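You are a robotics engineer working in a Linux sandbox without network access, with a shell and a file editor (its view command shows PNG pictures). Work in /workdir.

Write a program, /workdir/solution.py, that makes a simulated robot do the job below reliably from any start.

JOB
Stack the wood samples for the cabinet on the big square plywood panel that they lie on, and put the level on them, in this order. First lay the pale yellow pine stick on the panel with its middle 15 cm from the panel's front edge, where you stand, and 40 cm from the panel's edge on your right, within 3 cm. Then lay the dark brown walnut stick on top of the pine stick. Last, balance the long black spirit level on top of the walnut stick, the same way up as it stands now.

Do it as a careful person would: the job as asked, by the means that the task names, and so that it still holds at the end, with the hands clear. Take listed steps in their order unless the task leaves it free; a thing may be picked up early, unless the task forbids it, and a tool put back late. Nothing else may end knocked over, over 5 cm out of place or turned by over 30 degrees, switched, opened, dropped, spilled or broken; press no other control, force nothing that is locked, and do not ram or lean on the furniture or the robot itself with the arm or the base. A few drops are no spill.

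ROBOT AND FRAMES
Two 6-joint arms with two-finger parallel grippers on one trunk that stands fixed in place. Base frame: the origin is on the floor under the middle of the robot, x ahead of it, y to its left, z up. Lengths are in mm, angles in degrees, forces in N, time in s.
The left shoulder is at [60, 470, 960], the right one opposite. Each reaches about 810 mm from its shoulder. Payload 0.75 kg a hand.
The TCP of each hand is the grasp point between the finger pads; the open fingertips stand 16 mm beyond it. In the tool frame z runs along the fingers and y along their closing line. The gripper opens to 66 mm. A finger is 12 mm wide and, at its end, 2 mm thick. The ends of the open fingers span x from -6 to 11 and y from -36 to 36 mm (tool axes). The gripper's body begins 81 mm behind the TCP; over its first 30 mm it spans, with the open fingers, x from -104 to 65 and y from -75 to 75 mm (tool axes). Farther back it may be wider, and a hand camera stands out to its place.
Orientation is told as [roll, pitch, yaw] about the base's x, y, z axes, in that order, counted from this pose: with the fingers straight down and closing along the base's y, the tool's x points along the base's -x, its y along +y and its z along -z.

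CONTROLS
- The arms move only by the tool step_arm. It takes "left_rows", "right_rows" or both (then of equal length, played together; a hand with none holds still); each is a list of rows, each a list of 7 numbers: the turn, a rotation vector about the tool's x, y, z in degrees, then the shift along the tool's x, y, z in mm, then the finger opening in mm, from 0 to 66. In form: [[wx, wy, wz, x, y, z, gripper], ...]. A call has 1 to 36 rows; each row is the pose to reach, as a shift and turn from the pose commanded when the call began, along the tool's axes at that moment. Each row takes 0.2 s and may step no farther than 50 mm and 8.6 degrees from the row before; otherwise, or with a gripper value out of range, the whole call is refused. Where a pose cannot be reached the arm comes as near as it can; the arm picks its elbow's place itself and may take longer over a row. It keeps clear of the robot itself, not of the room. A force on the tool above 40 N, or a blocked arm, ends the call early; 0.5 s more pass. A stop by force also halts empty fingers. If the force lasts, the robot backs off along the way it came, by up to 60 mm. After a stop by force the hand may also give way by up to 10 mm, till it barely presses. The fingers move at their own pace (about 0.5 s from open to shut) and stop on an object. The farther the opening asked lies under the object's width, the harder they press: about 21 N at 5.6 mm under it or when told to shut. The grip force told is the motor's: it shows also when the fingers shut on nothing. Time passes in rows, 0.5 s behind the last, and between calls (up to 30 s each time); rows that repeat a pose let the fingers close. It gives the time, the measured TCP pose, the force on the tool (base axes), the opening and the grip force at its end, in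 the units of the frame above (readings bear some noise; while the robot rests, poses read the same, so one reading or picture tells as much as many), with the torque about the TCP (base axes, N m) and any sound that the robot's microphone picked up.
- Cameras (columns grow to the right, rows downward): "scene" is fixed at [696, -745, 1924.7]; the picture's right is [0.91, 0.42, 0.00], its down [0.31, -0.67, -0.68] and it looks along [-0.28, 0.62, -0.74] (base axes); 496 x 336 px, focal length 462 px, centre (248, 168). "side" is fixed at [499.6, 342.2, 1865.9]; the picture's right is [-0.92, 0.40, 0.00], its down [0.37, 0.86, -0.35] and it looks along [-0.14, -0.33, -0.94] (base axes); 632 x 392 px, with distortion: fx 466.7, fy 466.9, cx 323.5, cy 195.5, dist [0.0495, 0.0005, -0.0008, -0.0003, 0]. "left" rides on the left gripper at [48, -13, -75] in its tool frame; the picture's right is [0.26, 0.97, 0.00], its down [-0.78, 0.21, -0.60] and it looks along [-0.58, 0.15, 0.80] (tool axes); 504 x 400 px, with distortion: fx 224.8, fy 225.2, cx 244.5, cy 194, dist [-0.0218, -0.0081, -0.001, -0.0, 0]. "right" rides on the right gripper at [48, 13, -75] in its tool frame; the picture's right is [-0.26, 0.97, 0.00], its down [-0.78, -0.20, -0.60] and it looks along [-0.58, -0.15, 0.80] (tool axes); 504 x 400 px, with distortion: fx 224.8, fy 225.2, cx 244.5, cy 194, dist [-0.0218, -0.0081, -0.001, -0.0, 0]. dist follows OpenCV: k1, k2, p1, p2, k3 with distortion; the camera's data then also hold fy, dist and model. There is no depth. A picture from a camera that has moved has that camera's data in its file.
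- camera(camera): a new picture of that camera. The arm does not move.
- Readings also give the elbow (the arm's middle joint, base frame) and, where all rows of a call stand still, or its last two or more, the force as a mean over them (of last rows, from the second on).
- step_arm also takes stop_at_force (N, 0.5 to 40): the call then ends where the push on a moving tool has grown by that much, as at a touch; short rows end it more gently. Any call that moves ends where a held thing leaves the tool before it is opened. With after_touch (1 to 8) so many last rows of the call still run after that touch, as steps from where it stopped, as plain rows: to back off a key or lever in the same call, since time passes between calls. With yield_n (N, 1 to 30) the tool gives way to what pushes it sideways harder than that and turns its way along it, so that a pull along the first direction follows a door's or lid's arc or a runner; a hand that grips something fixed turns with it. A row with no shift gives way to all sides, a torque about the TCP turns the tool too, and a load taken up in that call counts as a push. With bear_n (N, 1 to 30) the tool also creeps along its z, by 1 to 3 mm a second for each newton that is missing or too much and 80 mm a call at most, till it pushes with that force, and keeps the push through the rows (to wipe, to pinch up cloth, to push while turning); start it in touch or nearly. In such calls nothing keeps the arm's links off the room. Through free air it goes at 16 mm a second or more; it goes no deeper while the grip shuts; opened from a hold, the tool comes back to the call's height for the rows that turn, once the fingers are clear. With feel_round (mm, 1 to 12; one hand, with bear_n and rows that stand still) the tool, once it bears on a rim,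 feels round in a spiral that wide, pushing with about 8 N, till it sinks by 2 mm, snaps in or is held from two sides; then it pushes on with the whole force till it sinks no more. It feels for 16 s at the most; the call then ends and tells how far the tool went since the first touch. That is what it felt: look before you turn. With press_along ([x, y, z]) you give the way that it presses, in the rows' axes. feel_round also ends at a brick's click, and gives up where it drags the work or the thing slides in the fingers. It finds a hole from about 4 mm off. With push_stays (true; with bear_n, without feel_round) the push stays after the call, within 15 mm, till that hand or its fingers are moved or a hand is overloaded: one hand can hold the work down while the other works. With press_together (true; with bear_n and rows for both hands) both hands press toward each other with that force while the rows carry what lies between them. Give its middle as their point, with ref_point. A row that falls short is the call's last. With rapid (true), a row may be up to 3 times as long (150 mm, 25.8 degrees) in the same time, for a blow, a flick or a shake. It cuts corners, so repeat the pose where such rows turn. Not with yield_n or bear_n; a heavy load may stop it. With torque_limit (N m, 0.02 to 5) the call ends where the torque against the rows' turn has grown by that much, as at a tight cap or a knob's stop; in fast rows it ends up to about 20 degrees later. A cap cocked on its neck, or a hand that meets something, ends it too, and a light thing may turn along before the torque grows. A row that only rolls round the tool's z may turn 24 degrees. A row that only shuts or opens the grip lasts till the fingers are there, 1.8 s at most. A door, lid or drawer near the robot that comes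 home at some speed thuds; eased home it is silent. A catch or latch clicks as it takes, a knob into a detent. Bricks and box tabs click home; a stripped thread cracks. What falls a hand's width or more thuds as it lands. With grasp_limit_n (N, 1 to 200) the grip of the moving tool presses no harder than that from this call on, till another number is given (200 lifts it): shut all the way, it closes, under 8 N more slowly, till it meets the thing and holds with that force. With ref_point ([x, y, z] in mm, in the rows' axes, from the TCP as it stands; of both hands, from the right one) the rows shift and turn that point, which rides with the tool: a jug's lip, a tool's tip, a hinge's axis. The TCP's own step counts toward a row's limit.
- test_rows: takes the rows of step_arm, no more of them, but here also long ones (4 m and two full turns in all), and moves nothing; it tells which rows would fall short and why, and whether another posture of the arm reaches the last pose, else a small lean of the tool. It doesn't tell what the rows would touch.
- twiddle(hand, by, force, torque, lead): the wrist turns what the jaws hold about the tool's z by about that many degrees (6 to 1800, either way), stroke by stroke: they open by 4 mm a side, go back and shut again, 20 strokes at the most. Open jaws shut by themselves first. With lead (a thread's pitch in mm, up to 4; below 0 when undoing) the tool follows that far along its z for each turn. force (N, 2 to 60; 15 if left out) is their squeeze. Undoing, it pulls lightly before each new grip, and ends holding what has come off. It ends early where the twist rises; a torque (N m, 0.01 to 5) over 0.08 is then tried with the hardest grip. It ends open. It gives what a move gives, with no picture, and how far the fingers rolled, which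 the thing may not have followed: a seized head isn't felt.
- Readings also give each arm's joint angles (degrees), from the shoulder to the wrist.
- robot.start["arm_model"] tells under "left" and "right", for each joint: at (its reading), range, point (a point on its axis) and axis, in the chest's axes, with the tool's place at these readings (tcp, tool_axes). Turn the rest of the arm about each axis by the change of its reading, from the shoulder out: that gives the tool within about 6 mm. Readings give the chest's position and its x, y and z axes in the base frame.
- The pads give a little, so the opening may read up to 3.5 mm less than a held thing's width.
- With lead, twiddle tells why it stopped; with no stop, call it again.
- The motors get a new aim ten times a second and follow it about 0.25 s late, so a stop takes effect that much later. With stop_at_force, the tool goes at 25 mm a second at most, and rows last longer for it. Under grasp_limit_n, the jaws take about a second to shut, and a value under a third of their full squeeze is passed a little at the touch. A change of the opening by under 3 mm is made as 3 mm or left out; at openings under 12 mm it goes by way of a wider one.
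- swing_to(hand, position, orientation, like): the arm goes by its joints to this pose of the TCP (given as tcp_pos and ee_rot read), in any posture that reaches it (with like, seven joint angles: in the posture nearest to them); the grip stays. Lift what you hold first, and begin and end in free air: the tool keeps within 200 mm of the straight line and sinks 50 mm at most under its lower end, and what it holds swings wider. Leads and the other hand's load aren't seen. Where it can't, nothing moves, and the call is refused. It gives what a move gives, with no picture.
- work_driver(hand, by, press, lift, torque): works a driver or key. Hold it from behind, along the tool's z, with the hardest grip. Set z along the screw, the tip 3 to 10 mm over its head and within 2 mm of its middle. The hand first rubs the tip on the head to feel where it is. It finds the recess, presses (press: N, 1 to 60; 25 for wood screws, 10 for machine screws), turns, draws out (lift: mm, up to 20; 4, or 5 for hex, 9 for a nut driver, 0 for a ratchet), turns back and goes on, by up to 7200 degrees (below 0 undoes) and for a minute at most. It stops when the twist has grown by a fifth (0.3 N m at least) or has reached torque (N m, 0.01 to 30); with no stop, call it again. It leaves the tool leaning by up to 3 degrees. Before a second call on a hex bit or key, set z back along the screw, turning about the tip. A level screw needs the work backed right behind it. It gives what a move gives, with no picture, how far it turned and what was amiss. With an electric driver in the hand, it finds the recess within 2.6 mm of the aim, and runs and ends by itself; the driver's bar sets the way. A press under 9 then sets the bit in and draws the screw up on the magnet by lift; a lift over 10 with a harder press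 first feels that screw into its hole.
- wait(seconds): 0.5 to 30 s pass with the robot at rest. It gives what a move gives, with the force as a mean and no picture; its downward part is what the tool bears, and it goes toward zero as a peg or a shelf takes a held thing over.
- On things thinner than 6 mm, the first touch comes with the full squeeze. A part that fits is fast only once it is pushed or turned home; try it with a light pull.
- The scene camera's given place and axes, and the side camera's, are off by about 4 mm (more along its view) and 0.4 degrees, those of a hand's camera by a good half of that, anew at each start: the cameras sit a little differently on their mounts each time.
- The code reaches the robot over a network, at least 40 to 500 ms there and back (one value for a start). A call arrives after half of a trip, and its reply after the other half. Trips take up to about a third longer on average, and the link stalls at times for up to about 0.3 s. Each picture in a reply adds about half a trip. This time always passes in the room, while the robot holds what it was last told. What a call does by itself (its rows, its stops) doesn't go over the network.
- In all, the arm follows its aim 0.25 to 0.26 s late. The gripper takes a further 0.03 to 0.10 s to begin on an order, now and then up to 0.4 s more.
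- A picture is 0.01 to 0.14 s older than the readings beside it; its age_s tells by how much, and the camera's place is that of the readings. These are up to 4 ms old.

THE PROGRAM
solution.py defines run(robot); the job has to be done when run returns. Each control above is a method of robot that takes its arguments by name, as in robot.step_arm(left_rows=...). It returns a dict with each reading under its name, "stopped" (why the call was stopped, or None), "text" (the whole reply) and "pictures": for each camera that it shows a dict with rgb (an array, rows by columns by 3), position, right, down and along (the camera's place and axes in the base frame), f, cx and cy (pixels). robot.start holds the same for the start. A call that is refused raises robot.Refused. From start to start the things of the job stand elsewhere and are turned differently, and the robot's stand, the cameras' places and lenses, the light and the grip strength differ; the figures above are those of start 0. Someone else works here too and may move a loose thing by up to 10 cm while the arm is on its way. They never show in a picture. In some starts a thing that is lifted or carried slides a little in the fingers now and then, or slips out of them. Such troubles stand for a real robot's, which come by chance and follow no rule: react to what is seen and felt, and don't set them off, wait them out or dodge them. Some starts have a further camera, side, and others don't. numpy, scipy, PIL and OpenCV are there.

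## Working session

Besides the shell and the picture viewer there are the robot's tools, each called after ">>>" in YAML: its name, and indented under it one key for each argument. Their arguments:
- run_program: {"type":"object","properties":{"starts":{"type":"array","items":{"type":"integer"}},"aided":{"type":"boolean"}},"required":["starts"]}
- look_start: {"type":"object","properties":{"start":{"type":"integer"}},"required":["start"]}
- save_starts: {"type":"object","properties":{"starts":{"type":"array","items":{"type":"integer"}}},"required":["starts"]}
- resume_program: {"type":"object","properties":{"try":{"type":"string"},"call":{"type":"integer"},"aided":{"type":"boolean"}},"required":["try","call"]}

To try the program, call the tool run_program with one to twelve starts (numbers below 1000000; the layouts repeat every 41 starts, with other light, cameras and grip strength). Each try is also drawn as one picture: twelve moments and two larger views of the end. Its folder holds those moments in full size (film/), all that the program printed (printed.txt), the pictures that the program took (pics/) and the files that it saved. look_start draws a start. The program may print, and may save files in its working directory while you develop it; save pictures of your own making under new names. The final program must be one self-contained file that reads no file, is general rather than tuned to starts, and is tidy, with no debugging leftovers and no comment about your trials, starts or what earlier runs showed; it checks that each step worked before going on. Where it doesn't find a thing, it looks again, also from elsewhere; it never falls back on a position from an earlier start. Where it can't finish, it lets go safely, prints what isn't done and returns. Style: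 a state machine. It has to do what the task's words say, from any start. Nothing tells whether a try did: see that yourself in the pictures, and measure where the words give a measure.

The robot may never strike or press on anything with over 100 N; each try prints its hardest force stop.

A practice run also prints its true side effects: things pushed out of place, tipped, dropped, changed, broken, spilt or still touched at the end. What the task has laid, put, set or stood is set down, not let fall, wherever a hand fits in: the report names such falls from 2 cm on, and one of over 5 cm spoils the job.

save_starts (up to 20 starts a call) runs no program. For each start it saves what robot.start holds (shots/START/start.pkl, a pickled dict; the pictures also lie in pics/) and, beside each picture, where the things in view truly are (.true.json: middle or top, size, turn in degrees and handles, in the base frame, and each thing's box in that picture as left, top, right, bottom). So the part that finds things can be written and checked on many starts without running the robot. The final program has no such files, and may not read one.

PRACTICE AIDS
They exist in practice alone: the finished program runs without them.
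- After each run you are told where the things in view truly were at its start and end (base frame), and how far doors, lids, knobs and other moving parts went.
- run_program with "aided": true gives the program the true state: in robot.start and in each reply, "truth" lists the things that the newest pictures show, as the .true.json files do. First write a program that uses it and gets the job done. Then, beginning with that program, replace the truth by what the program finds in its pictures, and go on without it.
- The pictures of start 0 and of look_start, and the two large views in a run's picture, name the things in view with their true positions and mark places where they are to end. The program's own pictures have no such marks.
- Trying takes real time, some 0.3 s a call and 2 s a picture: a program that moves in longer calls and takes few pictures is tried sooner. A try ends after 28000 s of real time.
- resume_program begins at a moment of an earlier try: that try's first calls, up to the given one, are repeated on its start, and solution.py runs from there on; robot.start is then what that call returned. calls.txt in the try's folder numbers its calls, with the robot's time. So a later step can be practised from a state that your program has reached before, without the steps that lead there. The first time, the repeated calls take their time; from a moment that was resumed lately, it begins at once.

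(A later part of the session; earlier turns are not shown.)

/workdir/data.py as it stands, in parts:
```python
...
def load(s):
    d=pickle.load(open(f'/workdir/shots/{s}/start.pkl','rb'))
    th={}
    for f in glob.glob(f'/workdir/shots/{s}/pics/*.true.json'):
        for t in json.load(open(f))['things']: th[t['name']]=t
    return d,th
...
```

```bash
cd /workdir && cat src/a_base.py src/b_vision.py
```

```text
"""Stack the pine stick, the walnut stick and the spirit level on the plywood panel.

Lengths are in mm and angles in degrees.  Poses are 4x4 matrices in the base frame.  A thing's
own x runs along its length and its z points up.
"""
import itertools
from dataclasses import dataclass

import cv2
import numpy as np
from scipy.spatial.transform import Rotation

ORDER = ("pine", "walnut", "level")
SIZES = {"pine": (170.0, 39.0, 46.0), "walnut": (204.0, 32.0, 31.0), "level": (472.0, 24.0, 46.0)}
VIAL_SIZE = (44.0, 9.0, 2.0)
PANEL_SIDE = 1525.0
PANEL_TOP = 932.0
GOAL_ON_PANEL = (150.0, 400.0)  # from the front edge, from the right edge
HANDS = ("left", "right")
FULL_OPENING = 66.0

UP = np.array([0.0, 0.0, 1.0])
FINGERS_DOWN = np.diag([-1.0, 1.0, -1.0])


# ---------------------------------------------------------------- geometry

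def turn(vector):
    return Rotation.from_rotvec(vector, degrees=True).as_matrix()


def turn_of(matrix):
    return Rotation.from_matrix(matrix).as_rotvec(degrees=True)


def make_pose(position, axes=None):
    pose = np.eye(4)
    pose[:3, 3] = position
    if axes is not None:
        pose[:3, :3] = axes
    return pose


def flat_pose(x, y, z, yaw):
    cos, sin = np.cos(np.radians(yaw)), np.sin(np.radians(yaw))
    return np.array([[cos, -sin, 0, x], [sin, cos, 0, y], [0, 0, 1, z], [0, 0, 0, 1.0]])


def inverse(pose):
    return make_pose(-pose[:3, :3].T @ pose[:3, 3], pose[:3, :3].T)


def carry(pose, points):
    return points @ pose[:3, :3].T + pose[:3, 3]


def nudged(pose, change):
    """The pose shifted by change[:3] and turned about its own origin by change[3:]."""
    return make_pose(pose[:3, 3] + change[:3], turn(change[3:]) @ pose[:3, :3])


def raised(pose, height):
    return make_pose(pose[:3, 3] + height * UP, pose[:3, :3])


def change_between(start, end):
    return np.r_[end[:3, 3] - start[:3, 3], turn_of(end[:3, :3] @ start[:3, :3].T)]


def yaw_of(pose):
    return np.degrees(np.arctan2(pose[1, 0], pose[0, 0]))


def wrap(angle, period=360.0):
    return (angle + period / 2) % period - period / 2


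def ramp(value, zero, one):
    return np.clip((value - zero) / (one - zero), 0.0, 1.0)


def box_corners(low, high):
    return np.array(list(itertools.product(*zip(low, high))), float)


@dataclass
class Thing:
    name: str
    size: np.ndarray
    pose: np.ndarray

    @property
    def middle(self):
        return self.pose[:3, 3]

    def corners(self):
        return carry(self.pose, box_corners(-self.size / 2, self.size / 2))

    def at(self, pose):
        return Thing(self.name, self.size, pose)

    def distance(self, points):
        """Signed distance of points from the box."""
        outside = np.abs((points - self.middle) @ self.pose[:3, :3]) - self.size / 2
        return np.linalg.norm(np.maximum(outside, 0), axis=-1) + np.minimum(outside.max(-1), 0)


# ---------------------------------------------------------------- pictures

def finger_corners(side, opening):
    """Corners of a hull round one finger, in tool axes."""
    rings = ((17, -3, 8, 0, 3), (-55, -36, 22, 7, 32), (-80, -42, 26, 7, 34))
    return np.vstack([box_corners((x0, side * (opening / 2 + y0), z), (x1, side * (opening / 2 + y1), z))
                      for z, x0, x1, y0, y1 in rings])


def sample(image, pixels):
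    """Bilinear values of an image at pixels of any shape (..., 2)."""
    flat = np.ascontiguousarray(pixels, np.float32).reshape(-1, 2)
    padded = np.zeros((-(-max(len(flat), 1) // 1024) * 1024, 2), np.float32)
    padded[:len(flat)] = flat
    values = cv2.remap(image, padded.reshape(-1, 1024, 2), None, cv2.INTER_LINEAR,
                       borderMode=cv2.BORDER_REPLICATE)
    return values.reshape((-1,) + image.shape[2:])[:len(flat)].reshape(pixels.shape[:-1] + image.shape[2:])


class View:
    """A picture, its colour classes, and the pose of the mount that its camera rides on.

    The mount of a hand camera is the tool; a fixed camera is its own mount.
    """

    def __init__(self, name, picture, mount=None):
        self.name = name
        self.rgb = picture["rgb"].astype(np.float32)
        self.focal = np.array([picture["f"], picture.get("fy", picture["f"])])
        self.centre = np.array([picture["cx"], picture["cy"]]) - 0.5
        self.dist = np.asarray(picture.get("dist", np.zeros(5)), float)
        axes = np.array([picture["right"], picture["down"], picture["along"]]).T
        camera = make_pose(picture["position"], Rotation.from_matrix(axes).as_matrix())
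        self.told = camera if mount is None else mount
        self.mount = self.told.copy()
        self.on_mount = inverse(self.told) @ camera
        self.clear = np.ones(self.rgb.shape[:2], np.float32)
        self.classes = {}

    @property
    def camera(self):
        return self.mount @ self.on_mount

    def project(self, points, camera=None):
        """Pixels of points; those that the lens cannot take in get a pixel far outside."""
        local = carry(inverse(self.camera if camera is None else camera), points)
        depth = np.maximum(local[..., 2], 1e-3)
        x, y = local[..., 0] / depth, local[..., 1] / depth
        valid = (local[..., 2] > 5) & (x * x + y * y < 3.2)
        x, y = x * valid, y * valid
        k1, k2, p1, p2, k3 = self.dist
        r2 = x * x + y * y
        scale = 1 + r2 * (k1 + r2 * (k2 + r2 * k3))
        bent = np.stack([x * scale + 2 * p1 * x * y + p2 * (r2 + 2 * x * x),
                         y * scale + p1 * (r2 + 2 * y * y) + 2 * p2 * x * y], -1)
        return np.where(valid[..., None], bent * self.focal + self.centre, -1e4)

    def shows(self, pixels, border=3):
        height, width = self.clear.shape
        inside = ((pixels >= border) & (pixels < (width - border, height - border))).all(-1)
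        return inside & (sample(self.clear, pixels) > 0.5)

    def hide(self, corners, margin):
        """Mark the picture of a convex part of the robot as hidden."""
        mix = np.linspace(0, 1, 9)[:, None, None, None]
        pixels = self.project(mix * corners[:, None] + (1 - mix) * corners[None]).reshape(-1, 2)
        pixels = pixels[pixels[:, 0] > -1e3]
        if len(pixels) > 2:
            hull = cv2.convexHull(np.round(pixels).astype(np.int32))
            cv2.fillConvexPoly(self.clear, hull, 0)
            cv2.polylines(self.clear, [hull], True, 0, 2 * margin + 1)

    def classify(self):
        """Sort the pixels by their colour relative to the bare panel's, which cancels the light."""
        smooth = cv2.GaussianBlur(self.rgb, (0, 0), 0.8) + 2
        ground = np.stack(np.meshgrid(np.arange(260, 700, 8), np.arange(-700, 700, 8), PANEL_TOP), -1)
        pixels = self.project(ground.reshape(-1, 3))
        colours = sample(smooth, pixels[self.shows(pixels)])
        if len(colours) < 50:
            colours = smooth[::4, ::4].reshape(-1, 3)
        colours = colours[colours[:, 1] > 0.65 * np.percentile(colours[:, 1], 90)]
        blueness = np.log(colours[:, 2] / colours[:, 0])
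        self.white = np.median(colours[blueness > np.percentile(blueness, 80) - 0.08], 0)
        red, light, blue = np.moveaxis(np.log(smooth / self.white), -1, 0)
        red, blue = red - light, blue - light
        vial = ramp(-red, 0.03, 0.09) * ramp(-blue, 0.12, 0.3) * ramp(light, -1.0, -0.7)
        grey = ramp(np.abs(red), 0.15, 0.08) * ramp(blue, -0.25, -0.12)
        self.classes = {
            "pine": ramp(-blue, 0.24, 0.33) * ramp(red, 0.0, 0.05) * ramp(red + 0.5 * blue, 0.06, 0.0)
            * ramp(light, -2.2, -1.8),
            "walnut": ramp(red, 0.08, 0.16) * ramp(red + 0.5 * blue, 0.03, 0.1) * ramp(light, -0.35, -0.6),
            "level": np.maximum(grey * ramp(light, -0.4, -0.7), vial),
            "vial": vial,
            "panel": ramp(light, -0.75, -0.45) * ramp(blue, -0.17, -0.09) * ramp(red, 0.13, 0.07),
            "blue": ramp(blue - red, 0.3, 0.5) * ramp(light, -2.0, -1.5),
        }
        self.classes = {name: value.astype(np.float32) for name, value in self.classes.items()}


# ---------------------------------------------------------------- outlines

def outline_edges(thing, eye):
    """The edges that bound a thing as seen from the eye, as (start, end, a point inside)."""
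    if thing.name == "panel":
        corner, back, left = carry(thing.pose, np.array([[0, 0, 0], [330, 0, 0], [0, PANEL_SIDE, 0.0]]))
        inside = carry(thing.pose, np.array([40.0, 40.0, 0.0])) - corner
        return [(corner, back, inside), (corner, left, inside)]
    half = thing.size / 2
    local_eye = carry(inverse(thing.pose), eye)
    edges = []
    for along in range(3):
        a, b = (along + 1) % 3, (along + 2) % 3
        for sign_a, sign_b in itertools.product((-1, 1), repeat=2):
            if (sign_a * local_eye[a] > half[a]) != (sign_b * local_eye[b] > half[b]):
                ends = np.zeros((2, 3))
                ends[:, along] = -half[along], half[along]
                ends[:, a], ends[:, b] = sign_a * half[a], sign_b * half[b]
                inward = -thing.pose[:3, :3] @ ends.mean(0)
                edges.append((*carry(thing.pose, ends), inward))
    return edges


def blocked(eye, points, thing):
    """Which lines of sight from the eye to the points pass through the thing."""
    into = inverse(thing.pose)
    start = carry(into, eye)
    rays = carry(into, points) - start
    rays[np.abs(rays) < 1e-9] = 1e-9
    hits = (np.array([[[-1.0]], [[1.0]]]) * (thing.size / 2 + 1.0) - start) / rays
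    enter, leave = hits.min(0).max(-1), hits.max(0).min(-1)
    return (enter < leave) & (leave > 0) & (enter < 0.995)


def parts(thing):
    """The boxes that a thing shows, each in one colour class."""
    if thing.name != "level":
        return [thing]
    return [thing, Thing("vial", np.array(VIAL_SIZE), thing.pose @ make_pose(UP * (thing.size[2] / 2 - 1)))]


def outline(view, thing, others, spacing=4.0):
    """Visible points on a part's outline: where they are, their pixels, outward normals and worth."""
    eye = view.camera[:3, 3]
    found = [np.zeros((0, 8))]
    if thing.name == "vial" and (eye - thing.middle) @ thing.pose[:3, 2] < 0:
        return np.split(found[0], [3, 5, 7], 1)
    for start, end, inward in outline_edges(thing, eye):
        length = np.linalg.norm(end - start)
        points = np.linspace(start, end, int(length / 1.5))
        pixels = view.project(points)
        tangents = view.project(points + (end - start) / length) - pixels
        speeds = np.linalg.norm(tangents, axis=1)
        usable = view.shows(pixels) & (speeds > 0.02) & (speeds < 50)
        run = np.cumsum(1.5 * np.where(usable, speeds, 0))
        step = spacing * (2.5 if thing.name == "panel" else 1.0)
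        keep = usable & (np.diff(np.floor(run / step), prepend=0) > 0) & (run > 2) & (run < run[-1] - 2)
        points, pixels, tangents = points[keep], pixels[keep], tangents[keep] / speeds[keep, None]
        normals = tangents[:, ::-1] * (1, -1)
        towards = view.project(points + inward / np.linalg.norm(inward)) - pixels
        normals *= -np.sign((normals * towards).sum(1))[:, None]
        # The level's shadow, which falls toward the robot, is as dark as the level itself.
        shaded = thing.name == "level" and inward[0] > 0.25 * np.linalg.norm(inward[:2])
        worth = 3.0 if thing.name == "vial" else 0.1 if shaded else 1.0
        found.append(np.c_[points, pixels, normals, np.full(len(points), worth)])
    found = np.vstack(found)
    for other in others:
        if other.name not in ("level" if thing.name == "vial" else thing.name, "panel") and len(found):
            found = found[~blocked(eye, found[:, :3], other)]
    return np.split(found, [3, 5, 7], 1)


def class_step(view, name, pixels, normals):
    """How clearly the thing's colour ends at these pixels (-1 to 1)."""
    depths = np.array([1.5, 3.0])[:, None] * normals[..., None, :]
    inner = sample(view.classes[name], pixels[..., None, :] - depths).mean(-1)
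    outer = sample(view.classes[name], pixels[..., None, :] + depths).mean(-1)
    return inner - outer


def find_edges(view, name, pixels, normals, reach):
    """For each outline point, the offset along its normal of the real edge, and its weight."""
    offsets = np.arange(-reach, reach + 0.1, 0.5)
    line = pixels[:, None] + offsets[:, None] * normals[:, None]
    normal = normals[:, None]
    rows = np.arange(len(pixels))
    nearness = np.exp(-0.5 * (offsets / reach) ** 2)
    seen = view.shows(line, 2) & view.shows(line + 2 * normal, 0) & view.shows(line - 2 * normal, 0)
    step = class_step(view, name, line, normal) * seen
    if reach > 4:
        best = (step * nearness).argmax(1)
        return offsets[best], ramp(step[rows, best], 0.3, 0.7)
    along = normal[..., ::-1] * (1, -1)
    change = sum(sample(view.rgb, line + shift * along + 0.75 * normal)
                 - sample(view.rgb, line + shift * along - 0.75 * normal) for shift in (-1.3, 0, 1.3))
    strength = np.linalg.norm(change / (3 * view.white), axis=-1) * seen
    best = np.clip((strength * nearness * (step > 0.15)).argmax(1), 1, len(offsets) - 2)
    before, peak, after = (strength[rows, best + k] for k in (-1, 0, 1))
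    fine = np.clip(0.25 * (after - before) / np.maximum(2 * peak - before - after, 1e-4), -0.5, 0.5)
    return offsets[best] + fine, ramp(step[rows, best], 0.15, 0.5) * ramp(peak, 0.04, 0.12)


def edge_rows(view, points, pixels, normals, pivot):
    """How the points' offsets along their normals change with a shift and a turn about the pivot."""
    slopes = np.stack([((view.project(points + 0.1 * axis) - pixels) * normals).sum(1) * 10
                       for axis in np.eye(3)], 1)
    return np.hstack([slopes, np.radians(np.cross(points - pivot, slopes))])


def spread(shift, angle, axes=np.eye(3)):
    """Information matrix of a pose that is known to within these deviations along the axes."""
    both = np.kron(np.eye(2), axes)
    return both @ np.diag(1 / np.r_[np.broadcast_to(shift, 3), np.broadcast_to(angle, 3)] ** 2) @ both.T


def fit(views, things, priors, reaches=(12, 9, 6, 3, 3, 2.5), grips=()):
    """Move the things and the camera mounts till the outlines lie on the edges in the pictures.

    priors maps each name to (pose, information).  A grip (hand, thing, pose in the tool,
    information) ties a held thing to the mount of that hand's camera.
    """
    names = [view.name for view in views] + [thing.name for thing in things]
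    block = {name: slice(6 * i, 6 * i + 6) for i, name in enumerate(names)}
    for reach in reaches:
        poses = {view.name: view.mount for view in views} | {thing.name: thing.pose for thing in things}
        matrix, vector = np.zeros((6 * len(names),) * 2), np.zeros(6 * len(names))
        for name in names:
            pose, information = priors[name]
            matrix[block[name], block[name]] += information
            vector[block[name]] += information @ change_between(poses[name], pose)
        for hand, name, in_tool, information in grips:
            rows = np.zeros((6, len(vector)))
            rows[:, block[name]], rows[:, block[hand]] = np.eye(6), -np.eye(6)
            rows[:3, block[hand]][:, 3:] = np.radians(np.cross(np.eye(3), poses[name][:3, 3] - poses[hand][:3, 3]))
            matrix += rows.T @ information @ rows
            vector += rows.T @ information @ change_between(poses[name], poses[hand] @ in_tool)
        measured = []
        for view, thing in itertools.product(views, things):
            for part in parts(thing):
                points, pixels, normals, worth = outline(view, part, things)
                if len(points):
                    offsets, weights = find_edges(view, part.name, pixels, normals, reach)
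                    rows = np.zeros((len(points), len(vector)))
                    rows[:, block[thing.name]] = edge_rows(view, points, pixels, normals, thing.middle)
                    rows[:, block[view.name]] = -edge_rows(view, points, pixels, normals, view.mount[:3, 3])
                    measured.append(np.c_[rows, offsets, weights * worth[:, 0]])
        measured = np.vstack(measured + [np.zeros((0, len(vector) + 2))])
        rows, offsets, weights = measured[:, :-2], measured[:, -2], measured[:, -1]
        noise = max(1.0, reach / 4)
        step = np.zeros(len(vector))
        for tolerance in (reach, reach / 2, reach / 4, reach / 4):
            weighted = rows.T * weights / (1 + ((offsets - rows @ step) / tolerance) ** 2) / noise ** 2
            total = matrix + weighted @ rows
            step = np.linalg.solve(total, vector + weighted @ offsets)
        for view in views:
            view.mount = nudged(view.mount, step[block[view.name]])
        for thing in things:
            thing.pose = nudged(thing.pose, step[block[thing.name]])
    covariance = np.linalg.inv(total)
    return {name: covariance[block[name], block[name]] for name in names}


def agreement(view, thing, others):
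    """How many outline points of the thing the view should show, and how many it does show."""
    counts = np.zeros(2)
    for part in parts(thing):
        _, pixels, normals, worth = outline(view, part, others)
        if len(pixels):
            offsets, weights = find_edges(view, part.name, pixels, normals, 3)
            counts += worth.sum(), worth[(weights > 0.3) & (np.abs(offsets) < 1.6)].sum()
    return counts


def aim_camera(view, things, span):
    """Turn a hand camera's mount, by up to span, to where its outlines fit the picture best."""
    outlines = [(part.name, *outline(view, part, things, 8.0)) for thing in things for part in parts(thing)]
    blurred = {name: cv2.GaussianBlur(view.classes[name], (0, 0), 2.0) for name, *_ in outlines}
    axes = view.camera[:3, :3]
    best = (-np.inf, view.mount)
    for angles in itertools.product(np.arange(-span, span + 0.1), np.arange(-span, span + 0.1),
                                    np.arange(-span, span + 0.1, span / 2)):
        mount = nudged(view.mount, np.r_[0, 0, 0, axes @ angles])
        score = -0.02 * np.dot(angles, angles)
        for name, points, _, normals, worth in outlines:
            pixels = view.project(points, mount @ view.on_mount)
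            sides = sample(blurred[name], np.stack([pixels - 4 * normals, pixels + 4 * normals]))
            score += ((sides[0] - sides[1]) * view.shows(pixels)) @ worth[:, 0]
        if score > best[0]:
            best = (score, mount)
    view.mount = best[1]


# ---------------------------------------------------------------- searching the panel

CELL = 4.0
GRID = np.stack(np.meshgrid(np.arange(60, 960, CELL), np.arange(-1000, 900, CELL), indexing="ij"), -1)


def plan_view(views, name, heights):
    """Map from above of where the views show a colour at all of the heights; -1 where none can tell."""
    total, count = np.zeros(GRID.shape[:2]), np.zeros(GRID.shape[:2])
    for view in views:
        pixels = [view.project(np.dstack([GRID, np.full(GRID.shape[:2], z)])) for z in heights]
        seen = np.all([view.shows(p, 1) for p in pixels], 0)
        total += seen * np.min([sample(view.classes[name], p) for p in pixels], 0)
        count += seen
    return np.where(count > 0, total / np.maximum(count, 1), -1).astype(np.float32)


def best_match(image, pattern, yaws, bonus=0.0):
    """Where and how turned a pattern(along, across) -> weights fits a plan view best."""
    best = (-np.inf, 0.0, 0.0, 0.0)
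    steps = np.arange(-70, 71) * CELL
    x, y = np.meshgrid(steps, steps, indexing="ij")
    for yaw in yaws:
        cos, sin = np.cos(np.radians(yaw)), np.sin(np.radians(yaw))
        kernel = pattern(x * cos + y * sin, y * cos - x * sin).astype(np.float32)
        scores = cv2.filter2D(image, -1, kernel, borderType=cv2.BORDER_CONSTANT) + bonus
        cell = np.unravel_index(scores.argmax(), scores.shape)
        best = max(best, (float(scores[cell]), *GRID[cell], float(yaw)))
    return best


def search_thing(views, name, size, foot):
    """The best place for a thing of this size that rests at this height, and how well it fits."""
    def pattern(along, across):
        gap = np.maximum(np.abs(along) - size[0] / 2, np.abs(across) - size[1] / 2)
        inside, ring = gap < -2, (gap > 5) & (gap < 18)
        return inside / inside.sum() - ring / ring.sum()

    image = plan_view(views, name, (foot + 4, foot + size[2] - 3))
    image[image < 0] = 0.3
    bonus = 0.0
    if name == "level":
        vial = np.maximum(plan_view(views, "vial", (foot + size[2],)), 0)
        bonus = 0.3 * ramp(cv2.GaussianBlur(vial, (0, 0), 3.0), 0.0, 0.15)
    score, x, y, yaw = best_match(image, pattern, np.arange(0, 180, 2.5 if name == "level" else 5), bonus)
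    return score, Thing(name, np.array(size), flat_pose(x, y, foot + size[2] / 2, yaw))


def search_panel(views):
    """The panel, with its origin at its front right corner and its x running back from the robot."""
    image = plan_view(views, "panel", (PANEL_TOP,))
    image = np.pad(np.where(image < 0, 0, 2 * image - 1), 1)
    best = (-np.inf,)
    for yaw in np.arange(-30, 30.1, 1.0):
        turned = GRID @ flat_pose(0, 0, 0, yaw)[:2, :2].T
        bare = sample(image, ((turned - GRID[0, 0]) / CELL + 1)[..., ::-1])
        rise = np.convolve(bare.sum(1), np.repeat([1, -1], 6), "same")
        row = int(rise[:100].argmax())
        if rise[row] > best[0]:
            best = (rise[row], yaw, row, bare[row + 2:row + 35].mean(0))
    _, yaw, row, strip = best
    sums = np.r_[0, np.cumsum(strip)]
    columns = np.arange(len(strip))
    cover = sums[np.minimum(columns + int(PANEL_SIDE / CELL), len(strip))] - sums[columns]
    column = int((cover + 1e-4 * columns).argmax())
    corner = make_pose((*(GRID[row, column] - CELL / 2), 0))
    return Thing("panel", np.zeros(3), flat_pose(0, 0, PANEL_TOP, yaw) @ corner)
```

```bash
cd /workdir && cat src/c_arm.py src/d_world.py rec.py exp1.py dev.py data.py
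```

```text
# ---------------------------------------------------------------- arms

def tool_axes(heading, pitch=0.0, roll=0.0):
    """Fingers down, leaning by pitch toward the heading, and rolled about the heading."""
    return Rotation.from_euler("ZXY", [heading, roll, -pitch], degrees=True).as_matrix() @ FINGERS_DOWN


def heading_of(tool):
    return np.degrees(np.arctan2(-tool[..., 0, 1], tool[..., 1, 1]))


def gripper_points(opening):
    """Points all over the fingers and the underside of the gripper, in tool axes."""
    points = []
    for side in (-1, 1):
        tip, root, top = finger_corners(side, opening).reshape(3, 8, 3)[:, ::2]
        points += [tip + share * (root - tip) for share in (0, 0.15, 0.3, 0.5, 0.75, 1)] + [top]
    for xs, ys in ((np.linspace(-50, 40, 4), np.linspace(-75, 75, 7)), ((-104, -77, 65), (-40, -13, 13, 40))):
        points.append(list(itertools.product(xs, ys, (-81.0,))))
    return np.vstack(points)


class Arm:
    """One arm: its readings, how far the tool truly lies from them, and what it holds."""

    def __init__(self, hand, start):
        self.hand = hand
        model = start["arm_model"][hand]
        joints = np.array(model["point"])
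        self.shoulder = joints[1] + start["chest position"]
        self.upper = np.linalg.norm(joints[3] - joints[1])
        self.fore = np.linalg.norm(joints[5] - joints[3])
        self.tool_length = np.linalg.norm(model["tcp"] - joints[5])
        self.error = np.zeros(6)
        self.doubt = np.linalg.inv(spread(6.0, 3.0))
        self.opening = FULL_OPENING
        self.held = None
        self.in_tool = None
        self.read(start)
        self.checked_at = self.reading

    def read(self, reply):
        angles = Rotation.from_euler("xyz", reply[self.hand + "_ee_rot"], degrees=True)
        self.reading = make_pose(reply[self.hand + "_tcp_pos"], angles.as_matrix() @ FINGERS_DOWN)
        self.width = reply[self.hand + "_width"]
        self.force = np.array(reply[self.hand + "_ft_force"])
        self.elbow = np.array(reply[self.hand + "_elbow"])
        if self.held:
            self.held.pose = self.tool @ self.in_tool

    @property
    def tool(self):
        return nudged(self.reading, self.error)

    def prior(self):
        """What is known of the tool's true pose; the error drifts as the posture changes."""
        moved = change_between(self.checked_at, self.reading)
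        change = min(1.0, np.linalg.norm(moved[:3]) / 250 + np.linalg.norm(moved[3:]) / 120)
        return self.tool, np.linalg.inv(self.doubt + np.linalg.inv(spread(1 + 4 * change, 0.2 + 0.9 * change)))

    def wrist(self, tools):
        return tools[..., :3, 3] - self.tool_length * tools[..., :3, 2]

    def twist(self, tools):
        """Heading of the tool, counted from the direction in which the arm points."""
        out = self.wrist(tools) - self.shoulder
        return wrap(heading_of(tools) - np.degrees(np.arctan2(out[..., 1], out[..., 0])))

    def slack(self, tools):
        """By how much poses lie within reach and within the joints' ranges (mm; below 0: beyond)."""
        out = self.wrist(tools) - self.shoulder
        span, flat = np.linalg.norm(out, axis=-1), np.linalg.norm(out[..., :2], axis=-1)
        cosine = (span ** 2 + self.fore ** 2 - self.upper ** 2) / (2 * span * self.fore)
        slope = np.arctan2(out[..., 2], flat) - np.arccos(np.clip(cosine, -1, 1))
        fingers = tools[..., :3, 2]
        level = (out[..., :2] * fingers[..., :2]).sum(-1) / flat
        bend = np.degrees(np.arccos(np.clip(np.cos(slope) * level + np.sin(slope) * fingers[..., 2], -1, 1)))
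        return np.min([self.upper + self.fore - span, flat - 130, 3 * (126 - bend), 3 * (bend - 15),
                       3 * (150 - np.abs(self.twist(tools)))], 0)

    def between(self, start, end, step, angle):
        """Poses from start (left out) to end, turning the way round that the wrist allows."""
        swing = wrap(heading_of(end) - heading_of(start))
        swing += 360 * np.round((self.twist(end) - self.twist(start) - swing) / 360)
        rest = turn_of((turn(swing * UP) @ start[:3, :3]).T @ end[:3, :3])
        shift = end[:3, 3] - start[:3, 3]
        count = int(np.ceil(max(np.linalg.norm(shift) / step, (abs(swing) + np.linalg.norm(rest)) / angle, 1)))
        shares = np.arange(1, count + 1)[:, None] / count
        poses = np.tile(np.eye(4), (count, 1, 1))
        poses[:, :3, 3] = start[:3, 3] + shares * shift
        poses[:, :3, :3] = turn(shares * swing * UP) @ start[:3, :3] @ turn(shares * rest)
        return poses

    def through(self, start, waypoints, step, angle):
        return np.vstack([self.between(a, b, step, angle) for a, b in zip([start, *waypoints], waypoints)])

    def hulls(self, with_links=True):
        """Convex pieces that together enclose the arm."""
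        pieces = [carry(self.tool, finger_corners(side, self.width)) for side in (-1, 1)]
        if with_links:
            pieces += [carry(self.tool, box_corners(low, high)) for low, high in (
                ((-50, -78, -130), (35, 78, -75)), ((-108, -35, -145), (65, 35, -70)),
                ((-35, -35, -230), (35, 35, -110)))]
            for a, b in ((self.shoulder, self.elbow), (self.elbow, self.wrist(self.tool))):
                pieces.append(np.vstack([box_corners(end - 38, end + 38) for end in (a, b)]))
        return pieces


class Upset(Exception):
    """A step did not go as planned; the robot has to make itself safe and look again."""


class Body:
    """The robot: moves the arms to true poses and takes pictures."""

    def __init__(self, robot):
        self.robot = robot
        self.arms = {hand: Arm(hand, robot.start) for hand in HANDS}
        self.fixed_cameras = [name for name in robot.start["pictures"] if name not in HANDS]

    def play(self, arm, poses, **options):
        """Play true poses as rows; returns why the arm stopped early, or None."""
        for chunk in np.array_split(poses, -(-len(poses) // 20)):
            into = inverse(arm.reading)
            rows = []
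            for pose in chunk:
                step = into @ make_pose(pose[:3, 3] - arm.error[:3], turn(-arm.error[3:]) @ pose[:3, :3])
                rows.append([float(value) for value in (*turn_of(step[:3, :3]), *step[:3, 3], arm.opening)])
            reply = self.robot.step_arm(**{arm.hand + "_rows": rows}, **options)
            for each in self.arms.values():
                each.read(reply)
            if reply["stopped"]:
                return reply["stopped"]
        return None

    def move(self, arm, waypoints, step=25.0, angle=5.0):
        stopped = self.play(arm, arm.through(arm.tool, waypoints, step, angle))
        if stopped:
            raise Upset(f"the {arm.hand} arm stopped: {stopped}")

    def settle(self, arm, target, tolerance=2.5, tries=3):
        """Work off what the soft joints have left of the way to a pose."""
        for _ in range(tries):
            left = change_between(arm.tool, target)
            if np.linalg.norm(left[:3]) < tolerance and np.linalg.norm(left[3:]) < 0.4 * tolerance:
                return
            self.move(arm, [target], 10.0, 3.0)

    def grip(self, arm, opening, rows=3):
        arm.opening = opening
        return self.play(arm, np.array([arm.tool] * rows))

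    def view(self, name):
        picture = self.robot.camera(camera=name)["pictures"][name]
        arm = self.arms.get(name)
        return View(name, picture, arm.reading if arm else None)


# ---------------------------------------------------------------- what is where

def resting(pose, shift, angle):
    """Prior for a thing that lies flat at a known height."""
    return pose, spread((shift, shift, 0.1), (0.05, 0.05, angle))


class World:
    """Keeps track of the things, the panel, and the errors of the cameras and arms."""

    def __init__(self, body):
        self.body = body
        self.things = {}
        self.panel = None
        self.mounts = {}
        self.views = []

    def take(self, names):
        views = [self.body.view(name) for name in names]
        for view in views:
            own = self.body.arms.get(view.name)
            view.mount = own.tool if own else self.mounts.get(view.name, view.told)
            for arm in self.body.arms.values():
                for hull in arm.hulls(with_links=arm is not own):
                    view.hide(hull, 3)
            view.classify()
        self.views = views
        return views

    def everything(self):
        return [*self.things.values(), self.panel]

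    def survey(self):
        views = self.take(self.body.fixed_cameras)
        self.panel = search_panel(views)
        for name in ORDER:
            _, self.things[name] = search_thing(views, name, SIZES[name], PANEL_TOP)
        priors = {view.name: (view.told, spread((2, 2, 3), 0.35, view.told[:3, :3])) for view in views}
        priors |= {thing.name: resting(thing.pose, 20, 5) for thing in self.everything()}
        fit(views, self.everything(), priors, (6, 6, 3, 3, 2.5))
        self.mounts = {view.name: view.mount for view in views}

    def look(self, arm, fixed=True):
        """Find the arm's true pose among the things, and the pose of what it holds."""
        views = self.take([arm.hand] + (self.body.fixed_cameras if fixed else []))
        priors = {name: (mount, spread(0.05, 0.005)) for name, mount in self.mounts.items()}
        priors |= {name: resting(thing.pose, 2, 0.7) for name, thing in self.things.items()}
        priors |= {"panel": resting(self.panel.pose, 0.3, 0.05), arm.hand: arm.prior()}
        span = np.sqrt(np.linalg.inv(priors[arm.hand][1]).diagonal()[3:].max())
        aim_camera(views[0], [t for t in self.everything() if t is not arm.held], np.ceil(2 * span + 1))
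        grips = []
        if arm.held:
            arm.held.pose = views[0].mount @ arm.in_tool
            priors[arm.held.name] = (arm.held.pose, spread(100, 50))
            grips = [(arm.hand, arm.held.name, arm.in_tool,
                      spread((4, 2, 3), (1.5, 3, 1.5), arm.held.pose[:3, :3]))]
        covariances = fit(views, self.everything(), priors, grips=grips)
        arm.error = change_between(arm.reading, views[0].mount)
        arm.doubt, arm.checked_at = covariances[arm.hand], arm.reading
        if arm.held:
            arm.in_tool = inverse(arm.tool) @ arm.held.pose
        return {t.name: np.array([agreement(view, t, self.everything()) for view in views])
                for t in self.things.values()}


import pickle as _pickle
np.set_printoptions(precision=1, suppress=True, linewidth=220, floatmode='fixed')
class Recorder:
    def __init__(s, robot):
        s.r = robot; s.start = robot.start; s.Refused = robot.Refused; s.log = [('start', {}, robot.start)]; s.f = open('trace.txt', 'w'); s.truth = None
    def note(s, *a):
        print(*a, file=s.f, flush=True)
    def __getattr__(s, name):
        def call(**k):
            r = getattr(s.r, name)(**k); s.log.append((name, k, r))
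            if 'truth' in r and name == 'camera' and k['camera'] == 'scene': s.truth = r['truth']
            if name == 'step_arm':
                h = 'left' if 'left_rows' in k else 'right'; rows = k[h + '_rows']
                s.note(f"   #{len(s.log)-1} t{r['time_s']:.0f} {h[0]} n{len(rows)} g{rows[-1][6]:.0f}", r[h + '_tcp_pos'], r[h + '_ee_rot'], 'F', r[h + '_ft_force'], 'w', r[h + '_width'], r[h + '_grasp_force'], r['stopped'] or '', [v for kk, v in r.items() if 'sound' in kk or 'hear' in kk] or '')
            return r
        return call
    def save(s):
        _pickle.dump(s.log, open('log.pkl', 'wb'))

def run(robot):
    robot=Recorder(robot); note=robot.note
    try: exp(robot,note)
    finally: robot.save()

def exp(robot,note):
    b=Body(robot); w=World(b)
    L,R=b.arms['left'],b.arms['right']
    b.move(L,[make_pose([200,600,1150],tool_axes(0))],40,8); b.move(R,[make_pose([200,-600,1150],tool_axes(0))],40,8)
    w.survey()
    def look(arm):
        a=w.look(arm); note('LOOK err',arm.error,'sd',np.sqrt(arm.doubt.diagonal()),{k:v.round().astype(int).tolist() for k,v in a.items()})
        for t in w.things.values(): note('     ',t.name,t.middle,'%.1f'%yaw_of(t.pose),t.pose[:2,2]*57.3, [(x['centre'],x['yaw'],x['tilt']) for x in robot.truth if t.name in x['name']])
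        if arm.held: note('     in_tool',arm.in_tool[:3,3],change_between(arm.first,arm.in_tool))
    def grasp_pose(t,arm,s,pitch,depth,roll=0):
        out=t.middle-arm.shoulder; h=yaw_of(t.pose)
        if np.cos(np.radians(h))*out[0]+np.sin(np.radians(h))*out[1]<0: h+=180
        return flat_pose(*t.middle,h)@make_pose([s,0,t.size[2]/2-depth],tool_axes(0,pitch,roll))
    def pick(name,arm,s,pitch,depth,roll=0):
        t=w.things[name]; note('PICK',name,'slack',arm.slack(grasp_pose(t,arm,s,pitch,depth,roll)))
        g=lambda:grasp_pose(t,arm,s,pitch,depth,roll)
        b.move(arm,[raised(g(),100),raised(g(),65)],40,8); look(arm)
        b.move(arm,[raised(g(),depth+28)],15); b.settle(arm,raised(g(),depth+28)); look(arm)
        b.move(arm,[raised(g(),10)],10); b.move(arm,[g()],5); note('  left',change_between(arm.tool,g())); look(arm)
        b.grip(arm,0,5); arm.in_tool=inverse(arm.tool)@t.pose; arm.in_tool[1,3]=0; arm.first=arm.in_tool; arm.held=t; look(arm)
    def place(arm,target,lift):
        t=arm.held; note('PLACE',t.name)
        if abs(wrap(yaw_of(target)-yaw_of(t.pose)))>90: target=target@flat_pose(0,0,0,180)
        g=lambda:target@inverse(arm.in_tool)
        b.move(arm,[raised(arm.tool,lift)],10); look(arm)
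        b.move(arm,[raised(g(),30)],20,4); b.settle(arm,raised(g(),30)); look(arm)
        b.move(arm,[raised(g(),12)],5); look(arm)
        b.move(arm,[raised(g(),6)],3); note('  left',change_between(arm.tool,g()))
        for i in range(5):
            b.play(arm,np.array([raised(arm.tool,-1.5),raised(arm.tool,-3)])); note('  left',change_between(arm.tool,g()))
        look(arm)
        arm.held=None; t.pose=flat_pose(*t.middle[:2],target[2,3],yaw_of(t.pose))
        b.grip(arm,66,4); b.move(arm,[raised(arm.tool,50)],10); look(arm)
    goal=carry(w.panel.pose,np.array([150,400,0.]))
    pick('pine',L,0,25,18)
    place(L,flat_pose(goal[0],goal[1],955,-20),40)
    b.move(L,[raised(L.tool,50),make_pose([200,600,1150],tool_axes(0))],40,8)
    pick('walnut',R,-20,20,8)
    P=w.things['pine'].pose
    place(R,flat_pose(P[0,3],P[1,3],932+46+15.5,yaw_of(P)),75)
    b.move(R,[raised(R.tool,30)])
    pick('level',R,-180,20,18)
    t=R.held
    b.move(R,[raised(R.tool,6)],3); look(R)
    ax=t.pose[:3,0]*np.sign(t.pose[1,0]); ax[2]=0
    b.move(R,[make_pose(R.tool[:3,3]-170*ax,R.tool[:3,:3])],15); look(R)
    b.move(R,[raised(R.tool,-4)],3); R.held=None; t.pose=flat_pose(*t.middle[:2],955,yaw_of(t.pose))
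    b.grip(R,66,4); b.move(R,[raised(R.tool,50)],10); look(R)
    pick('level',R,0,25,18)
    P=w.things['walnut'].pose
    place(R,flat_pose(P[0,3],P[1,3],932+46+31+23,yaw_of(P)),100)
import glob
_src=''.join(open(f).read() for f in sorted(glob.glob('/workdir/src/[a-y]_*.py')))
open('/workdir/_mod.py','w').write(_src)
from _mod import *
from data import *
NAMES={'pine':'pine offcut','walnut':'walnut offcut','level':'spirit level'}
def truth_things(th):
    out={}
    for n,k in NAMES.items():
        if k in th:
            t=th[k]; out[n]=Thing(n,np.array(SIZES[n]),flat_pose(t['centre'][0],t['centre'][1],t['centre'][2],t['yaw']+(90 if n=='pine' else 0)))
    t=th['square plywood panel']; P=flat_pose(*t['centre'][:2],932,0.573)@make_pose([-762.5,-762.5,0]); out['panel']=Thing('panel',np.zeros(3),P)
    return out
def draw(view,things,scale=2,cls=False):
    im=view.rgb[...,::-1].copy(); im=255*(im/255)**0.7
    if cls: im=255*np.dstack([view.classes['level']*0.7+view.classes['panel']*0.2,view.classes['pine']+view.classes['panel']*0.2+view.classes['vial'],view.classes['walnut']+view.classes['pine']+view.classes['panel']*0.2]).clip(0,1)
    im[...,1]+=40*(1-view.clear)
    im=cv2.resize(im.clip(0,255).astype(np.uint8),None,fx=scale,fy=scale,interpolation=cv2.INTER_LINEAR)
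    for t in [p for t in things for p in parts(t)]:
        pts,px,n,_=outline(view,t,things)
        if not len(px): continue
        o,w=find_edges(view,t.name,px,n,3)
        for p,oo,ww in zip(px,o,w):
            cv2.circle(im,tuple(np.round((p+0.5)*scale-0.5).astype(int)),1,(0,255,0) if ww>0.3 and abs(oo)<1.6 else (0,0,255),-1)
    return im
def tile(ims,n,path):
    h=max(i.shape[0] for i in ims); w=max(i.shape[1] for i in ims)
    ims=[cv2.copyMakeBorder(i,0,h-i.shape[0],0,w-i.shape[1],cv2.BORDER_CONSTANT) for i in ims]
    while len(ims)%n: ims.append(np.zeros_like(ims[0]))
    cv2.imwrite(path,np.vstack([np.hstack(ims[i:i+n]) for i in range(0,len(ims),n)]))
import pickle, json, glob, os
import numpy as np
def load(s):
    d=pickle.load(open(f'/workdir/shots/{s}/start.pkl','rb'))
    th={}
    for f in glob.glob(f'/workdir/shots/{s}/pics/*.true.json'):
        for t in json.load(open(f))['things']: th[t['name']]=t
    return d,th
STARTS=sorted(int(x) for x in os.listdir('/workdir/shots'))
```

```bash
cd /workdir && sed -n 200,300p runs/005_start9/trace.txt; ls runs/005_start9 runs/005_start9/film runs/005_start9/pics | head -60; cat runs/005_start9/calls.txt | sed -n 50,70p
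```

```text
LOOK err [ -3.4 -13.0  12.5   1.1   0.4  -1.4] sd [0.3 0.7 0.4 0.2 0.6 0.1] {'pine': [[0, 0], [33, 33], [0, 0]], 'walnut': [[30, 0], [2, 1], [12, 0]], 'level': [[183, 127], [91, 83], [25, 23]]}
      pine [394.2 -32.5 955.0] -21.6 [0.0 0.0] [([396.0, -31.0, 955.0], -111.0, 0)]
      walnut [ 399.2 -134.4  993.5] 143.8 [0.0 0.0] [([389.0, -164.0, 947.0], -37.0, 0)]
      level [ 539.6 -167.5  955.0] 89.3 [ 0.0 -0.0] [([540.0, -167.0, 955.0], 89.0, 0)]
   #145 t114 r n4 g66 [545.0, -153.9, 959.9] [-0.6, -24.0, 90.8] F [19.4, 8.7, 4.6] w 66.0 0.0  
   #146 t116 r n3 g66 [542.9, -153.8, 948.0] [-0.5, -24.3, 91.2] F [23.4, 9.7, 8.2] w 65.7 0.0  
  left [ 0.1 -0.7 -0.5 -0.4  0.1 -0.3]
LOOK err [ -4.6 -17.7   7.6   1.4   0.1  -1.9] sd [0.4 0.9 0.3 0.1 0.5 0.1] {'pine': [[12, 0], [33, 33], [0, 0]], 'walnut': [[0, 0], [4, 2], [11, 0]], 'level': [[145, 109], [68, 65], [24, 22]]}
      pine [394.7 -32.7 955.0] -21.5 [0.0 0.0] [([396.0, -31.0, 955.0], -111.0, 0)]
      walnut [ 399.4 -134.2  993.5] 143.8 [0.0 0.0] [([389.0, -164.0, 947.0], -37.0, 0)]
      level [ 539.7 -167.1  955.0] 89.3 [0.0 0.0] [([540.0, -167.0, 955.0], 89.0, 0)]
   #150 t118 r n5 g0 [540.6, -152.3, 947.6] [-0.3, -24.4, 91.1] F [16.9, 7.0, 6.2] w 23.9 22.0  
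LOOK err [ -5.0 -18.9   6.9   1.3   0.1  -1.9] sd [0.6 1.1 0.7 0.2 0.6 0.2] {'pine': [[0, 0], [33, 33], [0, 0]], 'walnut': [[7, 0], [5, 3], [10, 0]], 'level': [[105, 78], [72, 65], [24, 22]]}
      pine [394.7 -32.8 955.0] -21.4 [0.0 0.0] [([396.0, -31.0, 955.0], -111.0, 0)]
      walnut [ 399.4 -134.2  993.5] 143.8 [0.0 0.0] [([389.0, -164.0, 947.0], -37.0, 0)]
      level [ 540.4 -167.2  954.2] 89.5 [2.3 0.2] [([541.0, -167.0, 955.0], 89.0, 0)]
     in_tool [-3.6 -4.7  2.0] [-1.0 -4.7  0.6 -2.0  0.1  0.8]
PLACE level
   #154 t122 r n11 g0 [540.3, -153.8, 1050.0] [-1.1, -24.2, 91.5] F [-28.6, -13.8, -15.3] w 23.9 21.9  
LOOK err [-6.6 -7.1  7.8  2.0 -1.3 -2.0] sd [0.6 1.3 0.8 0.3 0.2 0.2] {'pine': [[67, 56], [14, 12], [0, 0]], 'walnut': [[57, 0], [7, 6], [15, 0]], 'level': [[105, 91], [104, 71], [31, 26]]}
      pine [392.8 -33.1 955.0] -22.1 [0.0 0.0] [([396.0, -31.0, 955.0], -111.0, 0)]
      walnut [ 399.2 -134.4  993.5] 143.8 [0.0 0.0] [([389.0, -164.0, 947.0], -37.0, 0)]
      level [ 539.2 -152.8 1057.6] 90.0 [-1.1 -1.0] [([540.0, -168.0, 1057.0], 90.0, 1)]
     in_tool [-7.1 -5.3  4.0] [-4.5 -5.3  2.6 -1.1 -0.6 -0.2]
   #158 t126 r n14 g0 [457.4, -153.9, 1028.7] [5.9, -23.2, 122.3] F [-11.5, -6.3, -7.8] w 30.4 22.1 stopped in row 13 (right hand): the force on the tool passed its limit at 40 N (the readings are from after the stop); the commanded pose is now the measured one 
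runs/005_start9:
calls.txt
film
film.png
log.pkl
pics
printed.txt
solution.py
trace.txt

runs/005_start9/film:
00_0s.png
01_12s.png
02_22s.png
03_32s.png
04_46s.png
05_59s.png
06_69s.png
07_81s.png
08_93s.png
09_107s.png
10_112s.png
11_126s.png

runs/005_start9/pics:
000_left.json
000_left.png
000_right.json
000_right.png
000_scene.json
000_scene.png
000_side.json
000_side.png
004_scene.json
004_scene.png
005_side.json
005_side.png
008_left.json
008_left.png
009_scene.json
009_scene.png
010_side.json
010_side.png
016_left.json
016_left.png
017_scene.json
017_scene.png
018_side.json
018_side.png
021_left.json
021_left.png
022_scene.json
022_scene.png
023_side.json
023_side.png
025_left.json
025_left.png
026_scene.json
026_scene.png
027_side.json
50 45.9 s camera
51 46.0 s camera
52 46.0 s camera
53 47.6 s step_arm
54 50.9 s step_arm
55 51.0 s camera
56 51.0 s camera
57 51.1 s camera
58 53.8 s step_arm
59 54.5 s step_arm
60 55.3 s step_arm
61 56.0 s step_arm
62 56.1 s camera
63 56.1 s camera
64 56.2 s camera
65 57.7 s step_arm
66 58.4 s step_arm
67 58.5 s camera
68 58.5 s camera
69 58.6 s camera
70 61.2 s step_arm
```

```bash
cd /workdir && python -c "
import pickle
L=pickle.load(open('runs/005_start9/log.pkl','rb'))
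for i in (54,58,59,66,70,74,78,79):
    print(i,L[i][0]); print(L[i][2]['text']); print([ [round(x,1) for x in r] for r in list(L[i][1].values())[0]][-1])
"
```

```text
54 step_arm
time_s: 50.9
left_tcp_pos: [386.6, -38.7, 1006.9]
left_ee_rot: [3.2, -20.1, -22.2]
left_ft_force: [0.3, 1.6, -2.2]
left_torque: [-0.11, -0.26, -0.16]
left_width: 65.1
left_grasp_force: 0.0
left_joint angles: [62.3, 51.8, 0.0, 19.7, -15.3, 94.7, 37.5]
left_elbow: [187.0, 229.0, 1099.1]
right_tcp_pos: [374.9, -158.2, 1028.3]
right_ee_rot: [0.7, -20.7, -37.4]
right_ft_force: [1.4, -0.4, 13.3]
right_torque: [0.36, 0.28, -0.05]
right_width: 65.7
right_grasp_force: 0.0
right_joint angles: [53.9, 15.4, 0.0, 78.0, -20.7, 86.5, 92.4]
right_elbow: [141.1, -359.0, 1233.1]
right joints allow a turn about the tool's z of: [80.0, -260.0]
chest position: [0.1, 0.1, 960.0]
chest axes: [[1.0, 0.0, 0.0], [0.0, 1.0, 0.0], [0.0, 0.0, 1.0]]
[7.6, -19.6, 35.8, -174.0, 443.8, 136.7, 66.0]
58 step_arm
time_s: 53.8
left_tcp_pos: [387.6, -37.5, 997.8]
left_ee_rot: [4.2, -19.3, -22.7]
left_ft_force: [1.1, 0.9, -6.0]
left_torque: [0.11, -0.38, -0.17]
left_width: 65.1
left_grasp_force: 0.1
left_joint angles: [62.2, 52.5, 0.0, 19.9, -15.4, 95.0, 37.1]
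left_elbow: [187.9, 226.9, 1095.1]
right_tcp_pos: [376.9, -157.9, 1018.1]
right_ee_rot: [1.3, -21.1, -37.5]
right_ft_force: [2.7, 2.0, 18.4]
right_torque: [0.71, 0.38, -0.05]
right_width: 65.4
right_grasp_force: 0.1
right_joint angles: [53.9, 15.5, 0.0, 80.0, -21.2, 84.0, 93.2]
right_elbow: [141.1, -359.0, 1233.1]
right hand out of reach, approached as far as the arm can: row 2 (row 2: the arm would meet the other arm; short by 11.0 mm and 1.0 degrees)
right joints allow a turn about the tool's z of: [80.0, -260.0]
chest position: [0.1, 0.1, 960.0]
chest axes: [[1.0, 0.0, 0.0], [0.0, 1.0, 0.0], [0.0, 0.0, 1.0]]
[1.9, -0.7, -1.0, 14.3, 1.7, 36.2, 66.0]
59 step_arm
time_s: 54.5
left_tcp_pos: [387.6, -37.4, 997.4]
left_ee_rot: [4.2, -19.2, -22.7]
left_ft_force: [0.1, 2.1, -6.3]
left_torque: [0.22, -0.36, -0.09]
left_width: 65.1
left_grasp_force: 0.0
left_joint angles: [62.2, 52.5, 0.0, 19.9, -15.4, 95.0, 37.1]
left_elbow: [187.9, 226.9, 1095.1]
right_tcp_pos: [376.9, -157.9, 1017.8]
right_ee_rot: [1.3, -21.1, -37.4]
right_ft_force: [1.4, 1.0, 17.1]
right_torque: [0.65, 0.3, -0.07]
right_width: 65.7
right_grasp_force: 0.0
right_joint angles: [53.9, 15.5, 0.0, 80.0, -21.2, 84.0, 93.2]
right_elbow: [141.1, -359.0, 1233.1]
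right hand out of reach, approached as far as the arm can: row 1 (row 1: the arm would meet the other arm; short by 10.0 mm and 1.0 degrees)
right joints allow a turn about the tool's z of: [80.0, -260.0]
chest position: [0.1, 0.1, 960.0]
chest axes: [[1.0, 0.0, 0.0], [0.0, 1.0, 0.0], [0.0, 0.0, 1.0]]
[2.4, -0.3, -1.1, 12.2, 0.1, 26.1, 66.0]
66 step_arm
time_s: 58.4
left_tcp_pos: [387.7, -37.2, 996.0]
left_ee_rot: [4.3, -19.0, -22.8]
left_ft_force: [-0.1, 3.0, -7.4]
left_torque: [0.32, -0.37, -0.12]
left_width: 65.4
left_grasp_force: 0.1
left_joint angles: [62.2, 52.6, 0.0, 20.0, -15.4, 95.0, 37.1]
left_elbow: [187.9, 226.9, 1095.1]
right_tcp_pos: [376.8, -158.1, 1016.3]
right_ee_rot: [1.1, -21.1, -37.4]
right_ft_force: [1.6, -0.5, 15.3]
right_torque: [0.66, 0.26, -0.07]
right_width: 65.7
right_grasp_force: 0.0
right_joint angles: [53.8, 15.6, 0.0, 80.2, -21.2, 84.0, 93.2]
right_elbow: [141.0, -358.0, 1233.1]
right hand out of reach, approached as far as the arm can: row 1 (row 1: the arm would meet the other arm; short by 5.0 mm and 0.0 degrees)
right joints allow a turn about the tool's z of: [80.0, -260.0]
chest position: [0.1, 0.1, 960.0]
chest axes: [[1.0, 0.0, 0.0], [0.0, 1.0, 0.0], [0.0, 0.0, 1.0]]
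[2.2, -0.3, -1.0, 24.0, -0.6, 57.7, 66.0]
70 step_arm
time_s: 61.2
left_tcp_pos: [387.8, -37.2, 994.7]
left_ee_rot: [4.4, -19.0, -22.8]
left_ft_force: [0.1, 3.7, -5.6]
left_mean force: [-0.25, 3.82, -6.99]
left_torque: [0.14, -0.21, -0.15]
left_width: 65.4
left_grasp_force: 0.0
left_joint angles: [62.1, 52.7, 0.0, 20.1, -15.4, 95.0, 37.0]
left_elbow: [188.0, 226.9, 1094.0]
right_tcp_pos: [376.2, -158.2, 1012.6]
right_ee_rot: [0.3, -21.0, -37.2]
right_ft_force: [-5.3, -10.8, 5.8]
right_mean force: [-4.28, -8.62, 6.86]
right_torque: [1.3, -0.29, 0.27]
right_width: 0.0
right_grasp_force: 17.5
right_joint angles: [53.9, 16.1, 0.0, 80.2, -21.1, 84.3, 93.2]
right_elbow: [143.0, -357.2, 1232.1]
right joints allow a turn about the tool's z of: [80.0, -260.0]
chest position: [0.1, 0.1, 960.0]
chest axes: [[1.0, 0.0, 0.0], [0.0, 1.0, 0.0], [0.0, 0.0, 1.0]]
[0.0, -0.0, 0.0, 0.0, 0.0, 0.0, 0.0]
74 step_arm
time_s: 64.3
left_tcp_pos: [386.0, -39.3, 996.2]
left_ee_rot: [3.9, -19.3, -22.2]
left_ft_force: [0.6, -0.3, -4.2]
left_torque: [0.28, 0.04, 0.07]
left_width: 65.4
left_grasp_force: 0.0
left_joint angles: [62.4, 52.7, 0.0, 19.9, -15.4, 94.8, 37.7]
left_elbow: [187.2, 226.9, 1095.1]
right_tcp_pos: [373.1, -156.5, 1074.9]
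right_ee_rot: [-1.9, -20.6, -35.7]
right_ft_force: [-10.0, -15.2, -9.8]
right_torque: [0.39, -0.2, 0.16]
right_width: 0.0
right_grasp_force: 17.4
right_joint angles: [54.1, 17.2, 0.0, 66.6, -20.7, 97.6, 87.6]
right_elbow: [145.2, -352.1, 1229.0]
right joints allow a turn about the tool's z of: [80.0, -20.0]
chest position: [0.1, 0.1, 960.0]
chest axes: [[1.0, 0.0, 0.0], [0.0, 1.0, 0.0], [0.0, 0.0, 1.0]]
[0.0, 0.0, -0.0, -26.9, 0.4, -70.0, 0.0]
78 step_arm
time_s: 66.2
left_tcp_pos: [386.3, -39.4, 997.0]
left_ee_rot: [3.8, -19.4, -22.2]
left_ft_force: [0.0, 0.4, -3.5]
left_torque: [0.23, 0.09, 0.06]
left_width: 65.4
left_grasp_force: 0.1
left_joint angles: [62.4, 52.6, 0.0, 19.9, -15.4, 94.8, 37.7]
left_elbow: [187.2, 226.9, 1095.1]
right_tcp_pos: [376.7, -132.8, 1078.9]
right_ee_rot: [-1.1, -20.9, -33.3]
right_ft_force: [-9.8, -17.6, -10.1]
right_torque: [0.43, -0.15, 0.12]
right_width: 0.0
right_grasp_force: 16.9
right_joint angles: [55.6, 21.0, 0.0, 60.0, -21.1, 99.1, 85.7]
right_elbow: [152.0, -334.9, 1219.2]
right hand out of reach, approached as far as the arm can: row 2 (row 2: the arm would meet the other arm; short by 10.0 mm and 1.0 degrees)
right joints allow a turn about the tool's z of: [0.0, 0.0]
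chest position: [0.1, 0.1, 960.0]
chest axes: [[1.0, 0.0, 0.0], [0.0, 1.0, 0.0], [0.0, 0.0, 1.0]]
[-7.6, -0.3, -14.0, 57.4, 107.3, -41.7, 0.0]
79 step_arm
time_s: 66.9
left_tcp_pos: [386.3, -39.5, 997.3]
left_ee_rot: [3.8, -19.4, -22.2]
left_ft_force: [0.6, -0.4, -2.6]
left_torque: [0.26, 0.04, 0.06]
left_width: 65.4
left_grasp_force: 0.0
left_joint angles: [62.4, 52.6, 0.0, 19.8, -15.4, 94.8, 37.7]
left_elbow: [187.2, 226.9, 1095.1]
right_tcp_pos: [377.0, -132.4, 1079.4]
right_ee_rot: [-1.0, -20.9, -33.3]
right_ft_force: [-10.4, -18.3, -9.1]
right_torque: [0.58, -0.15, 0.11]
right_width: 0.0
right_grasp_force: 17.7
right_joint angles: [55.7, 21.2, 0.0, 59.7, -21.1, 99.2, 85.7]
right_elbow: [151.9, -334.8, 1218.0]
right hand out of reach, approached as far as the arm can: row 1 (row 1: the arm would meet the other arm; short by 10.0 mm and 1.0 degrees)
right joints allow a turn about the tool's z of: [0.0, 0.0]
chest position: [0.1, 0.1, 960.0]
chest axes: [[1.0, 0.0, 0.0], [0.0, 1.0, 0.0], [0.0, 0.0, 1.0]]
[-6.0, 0.1, -11.8, 45.0, 89.0, -31.1, 0.0]
```

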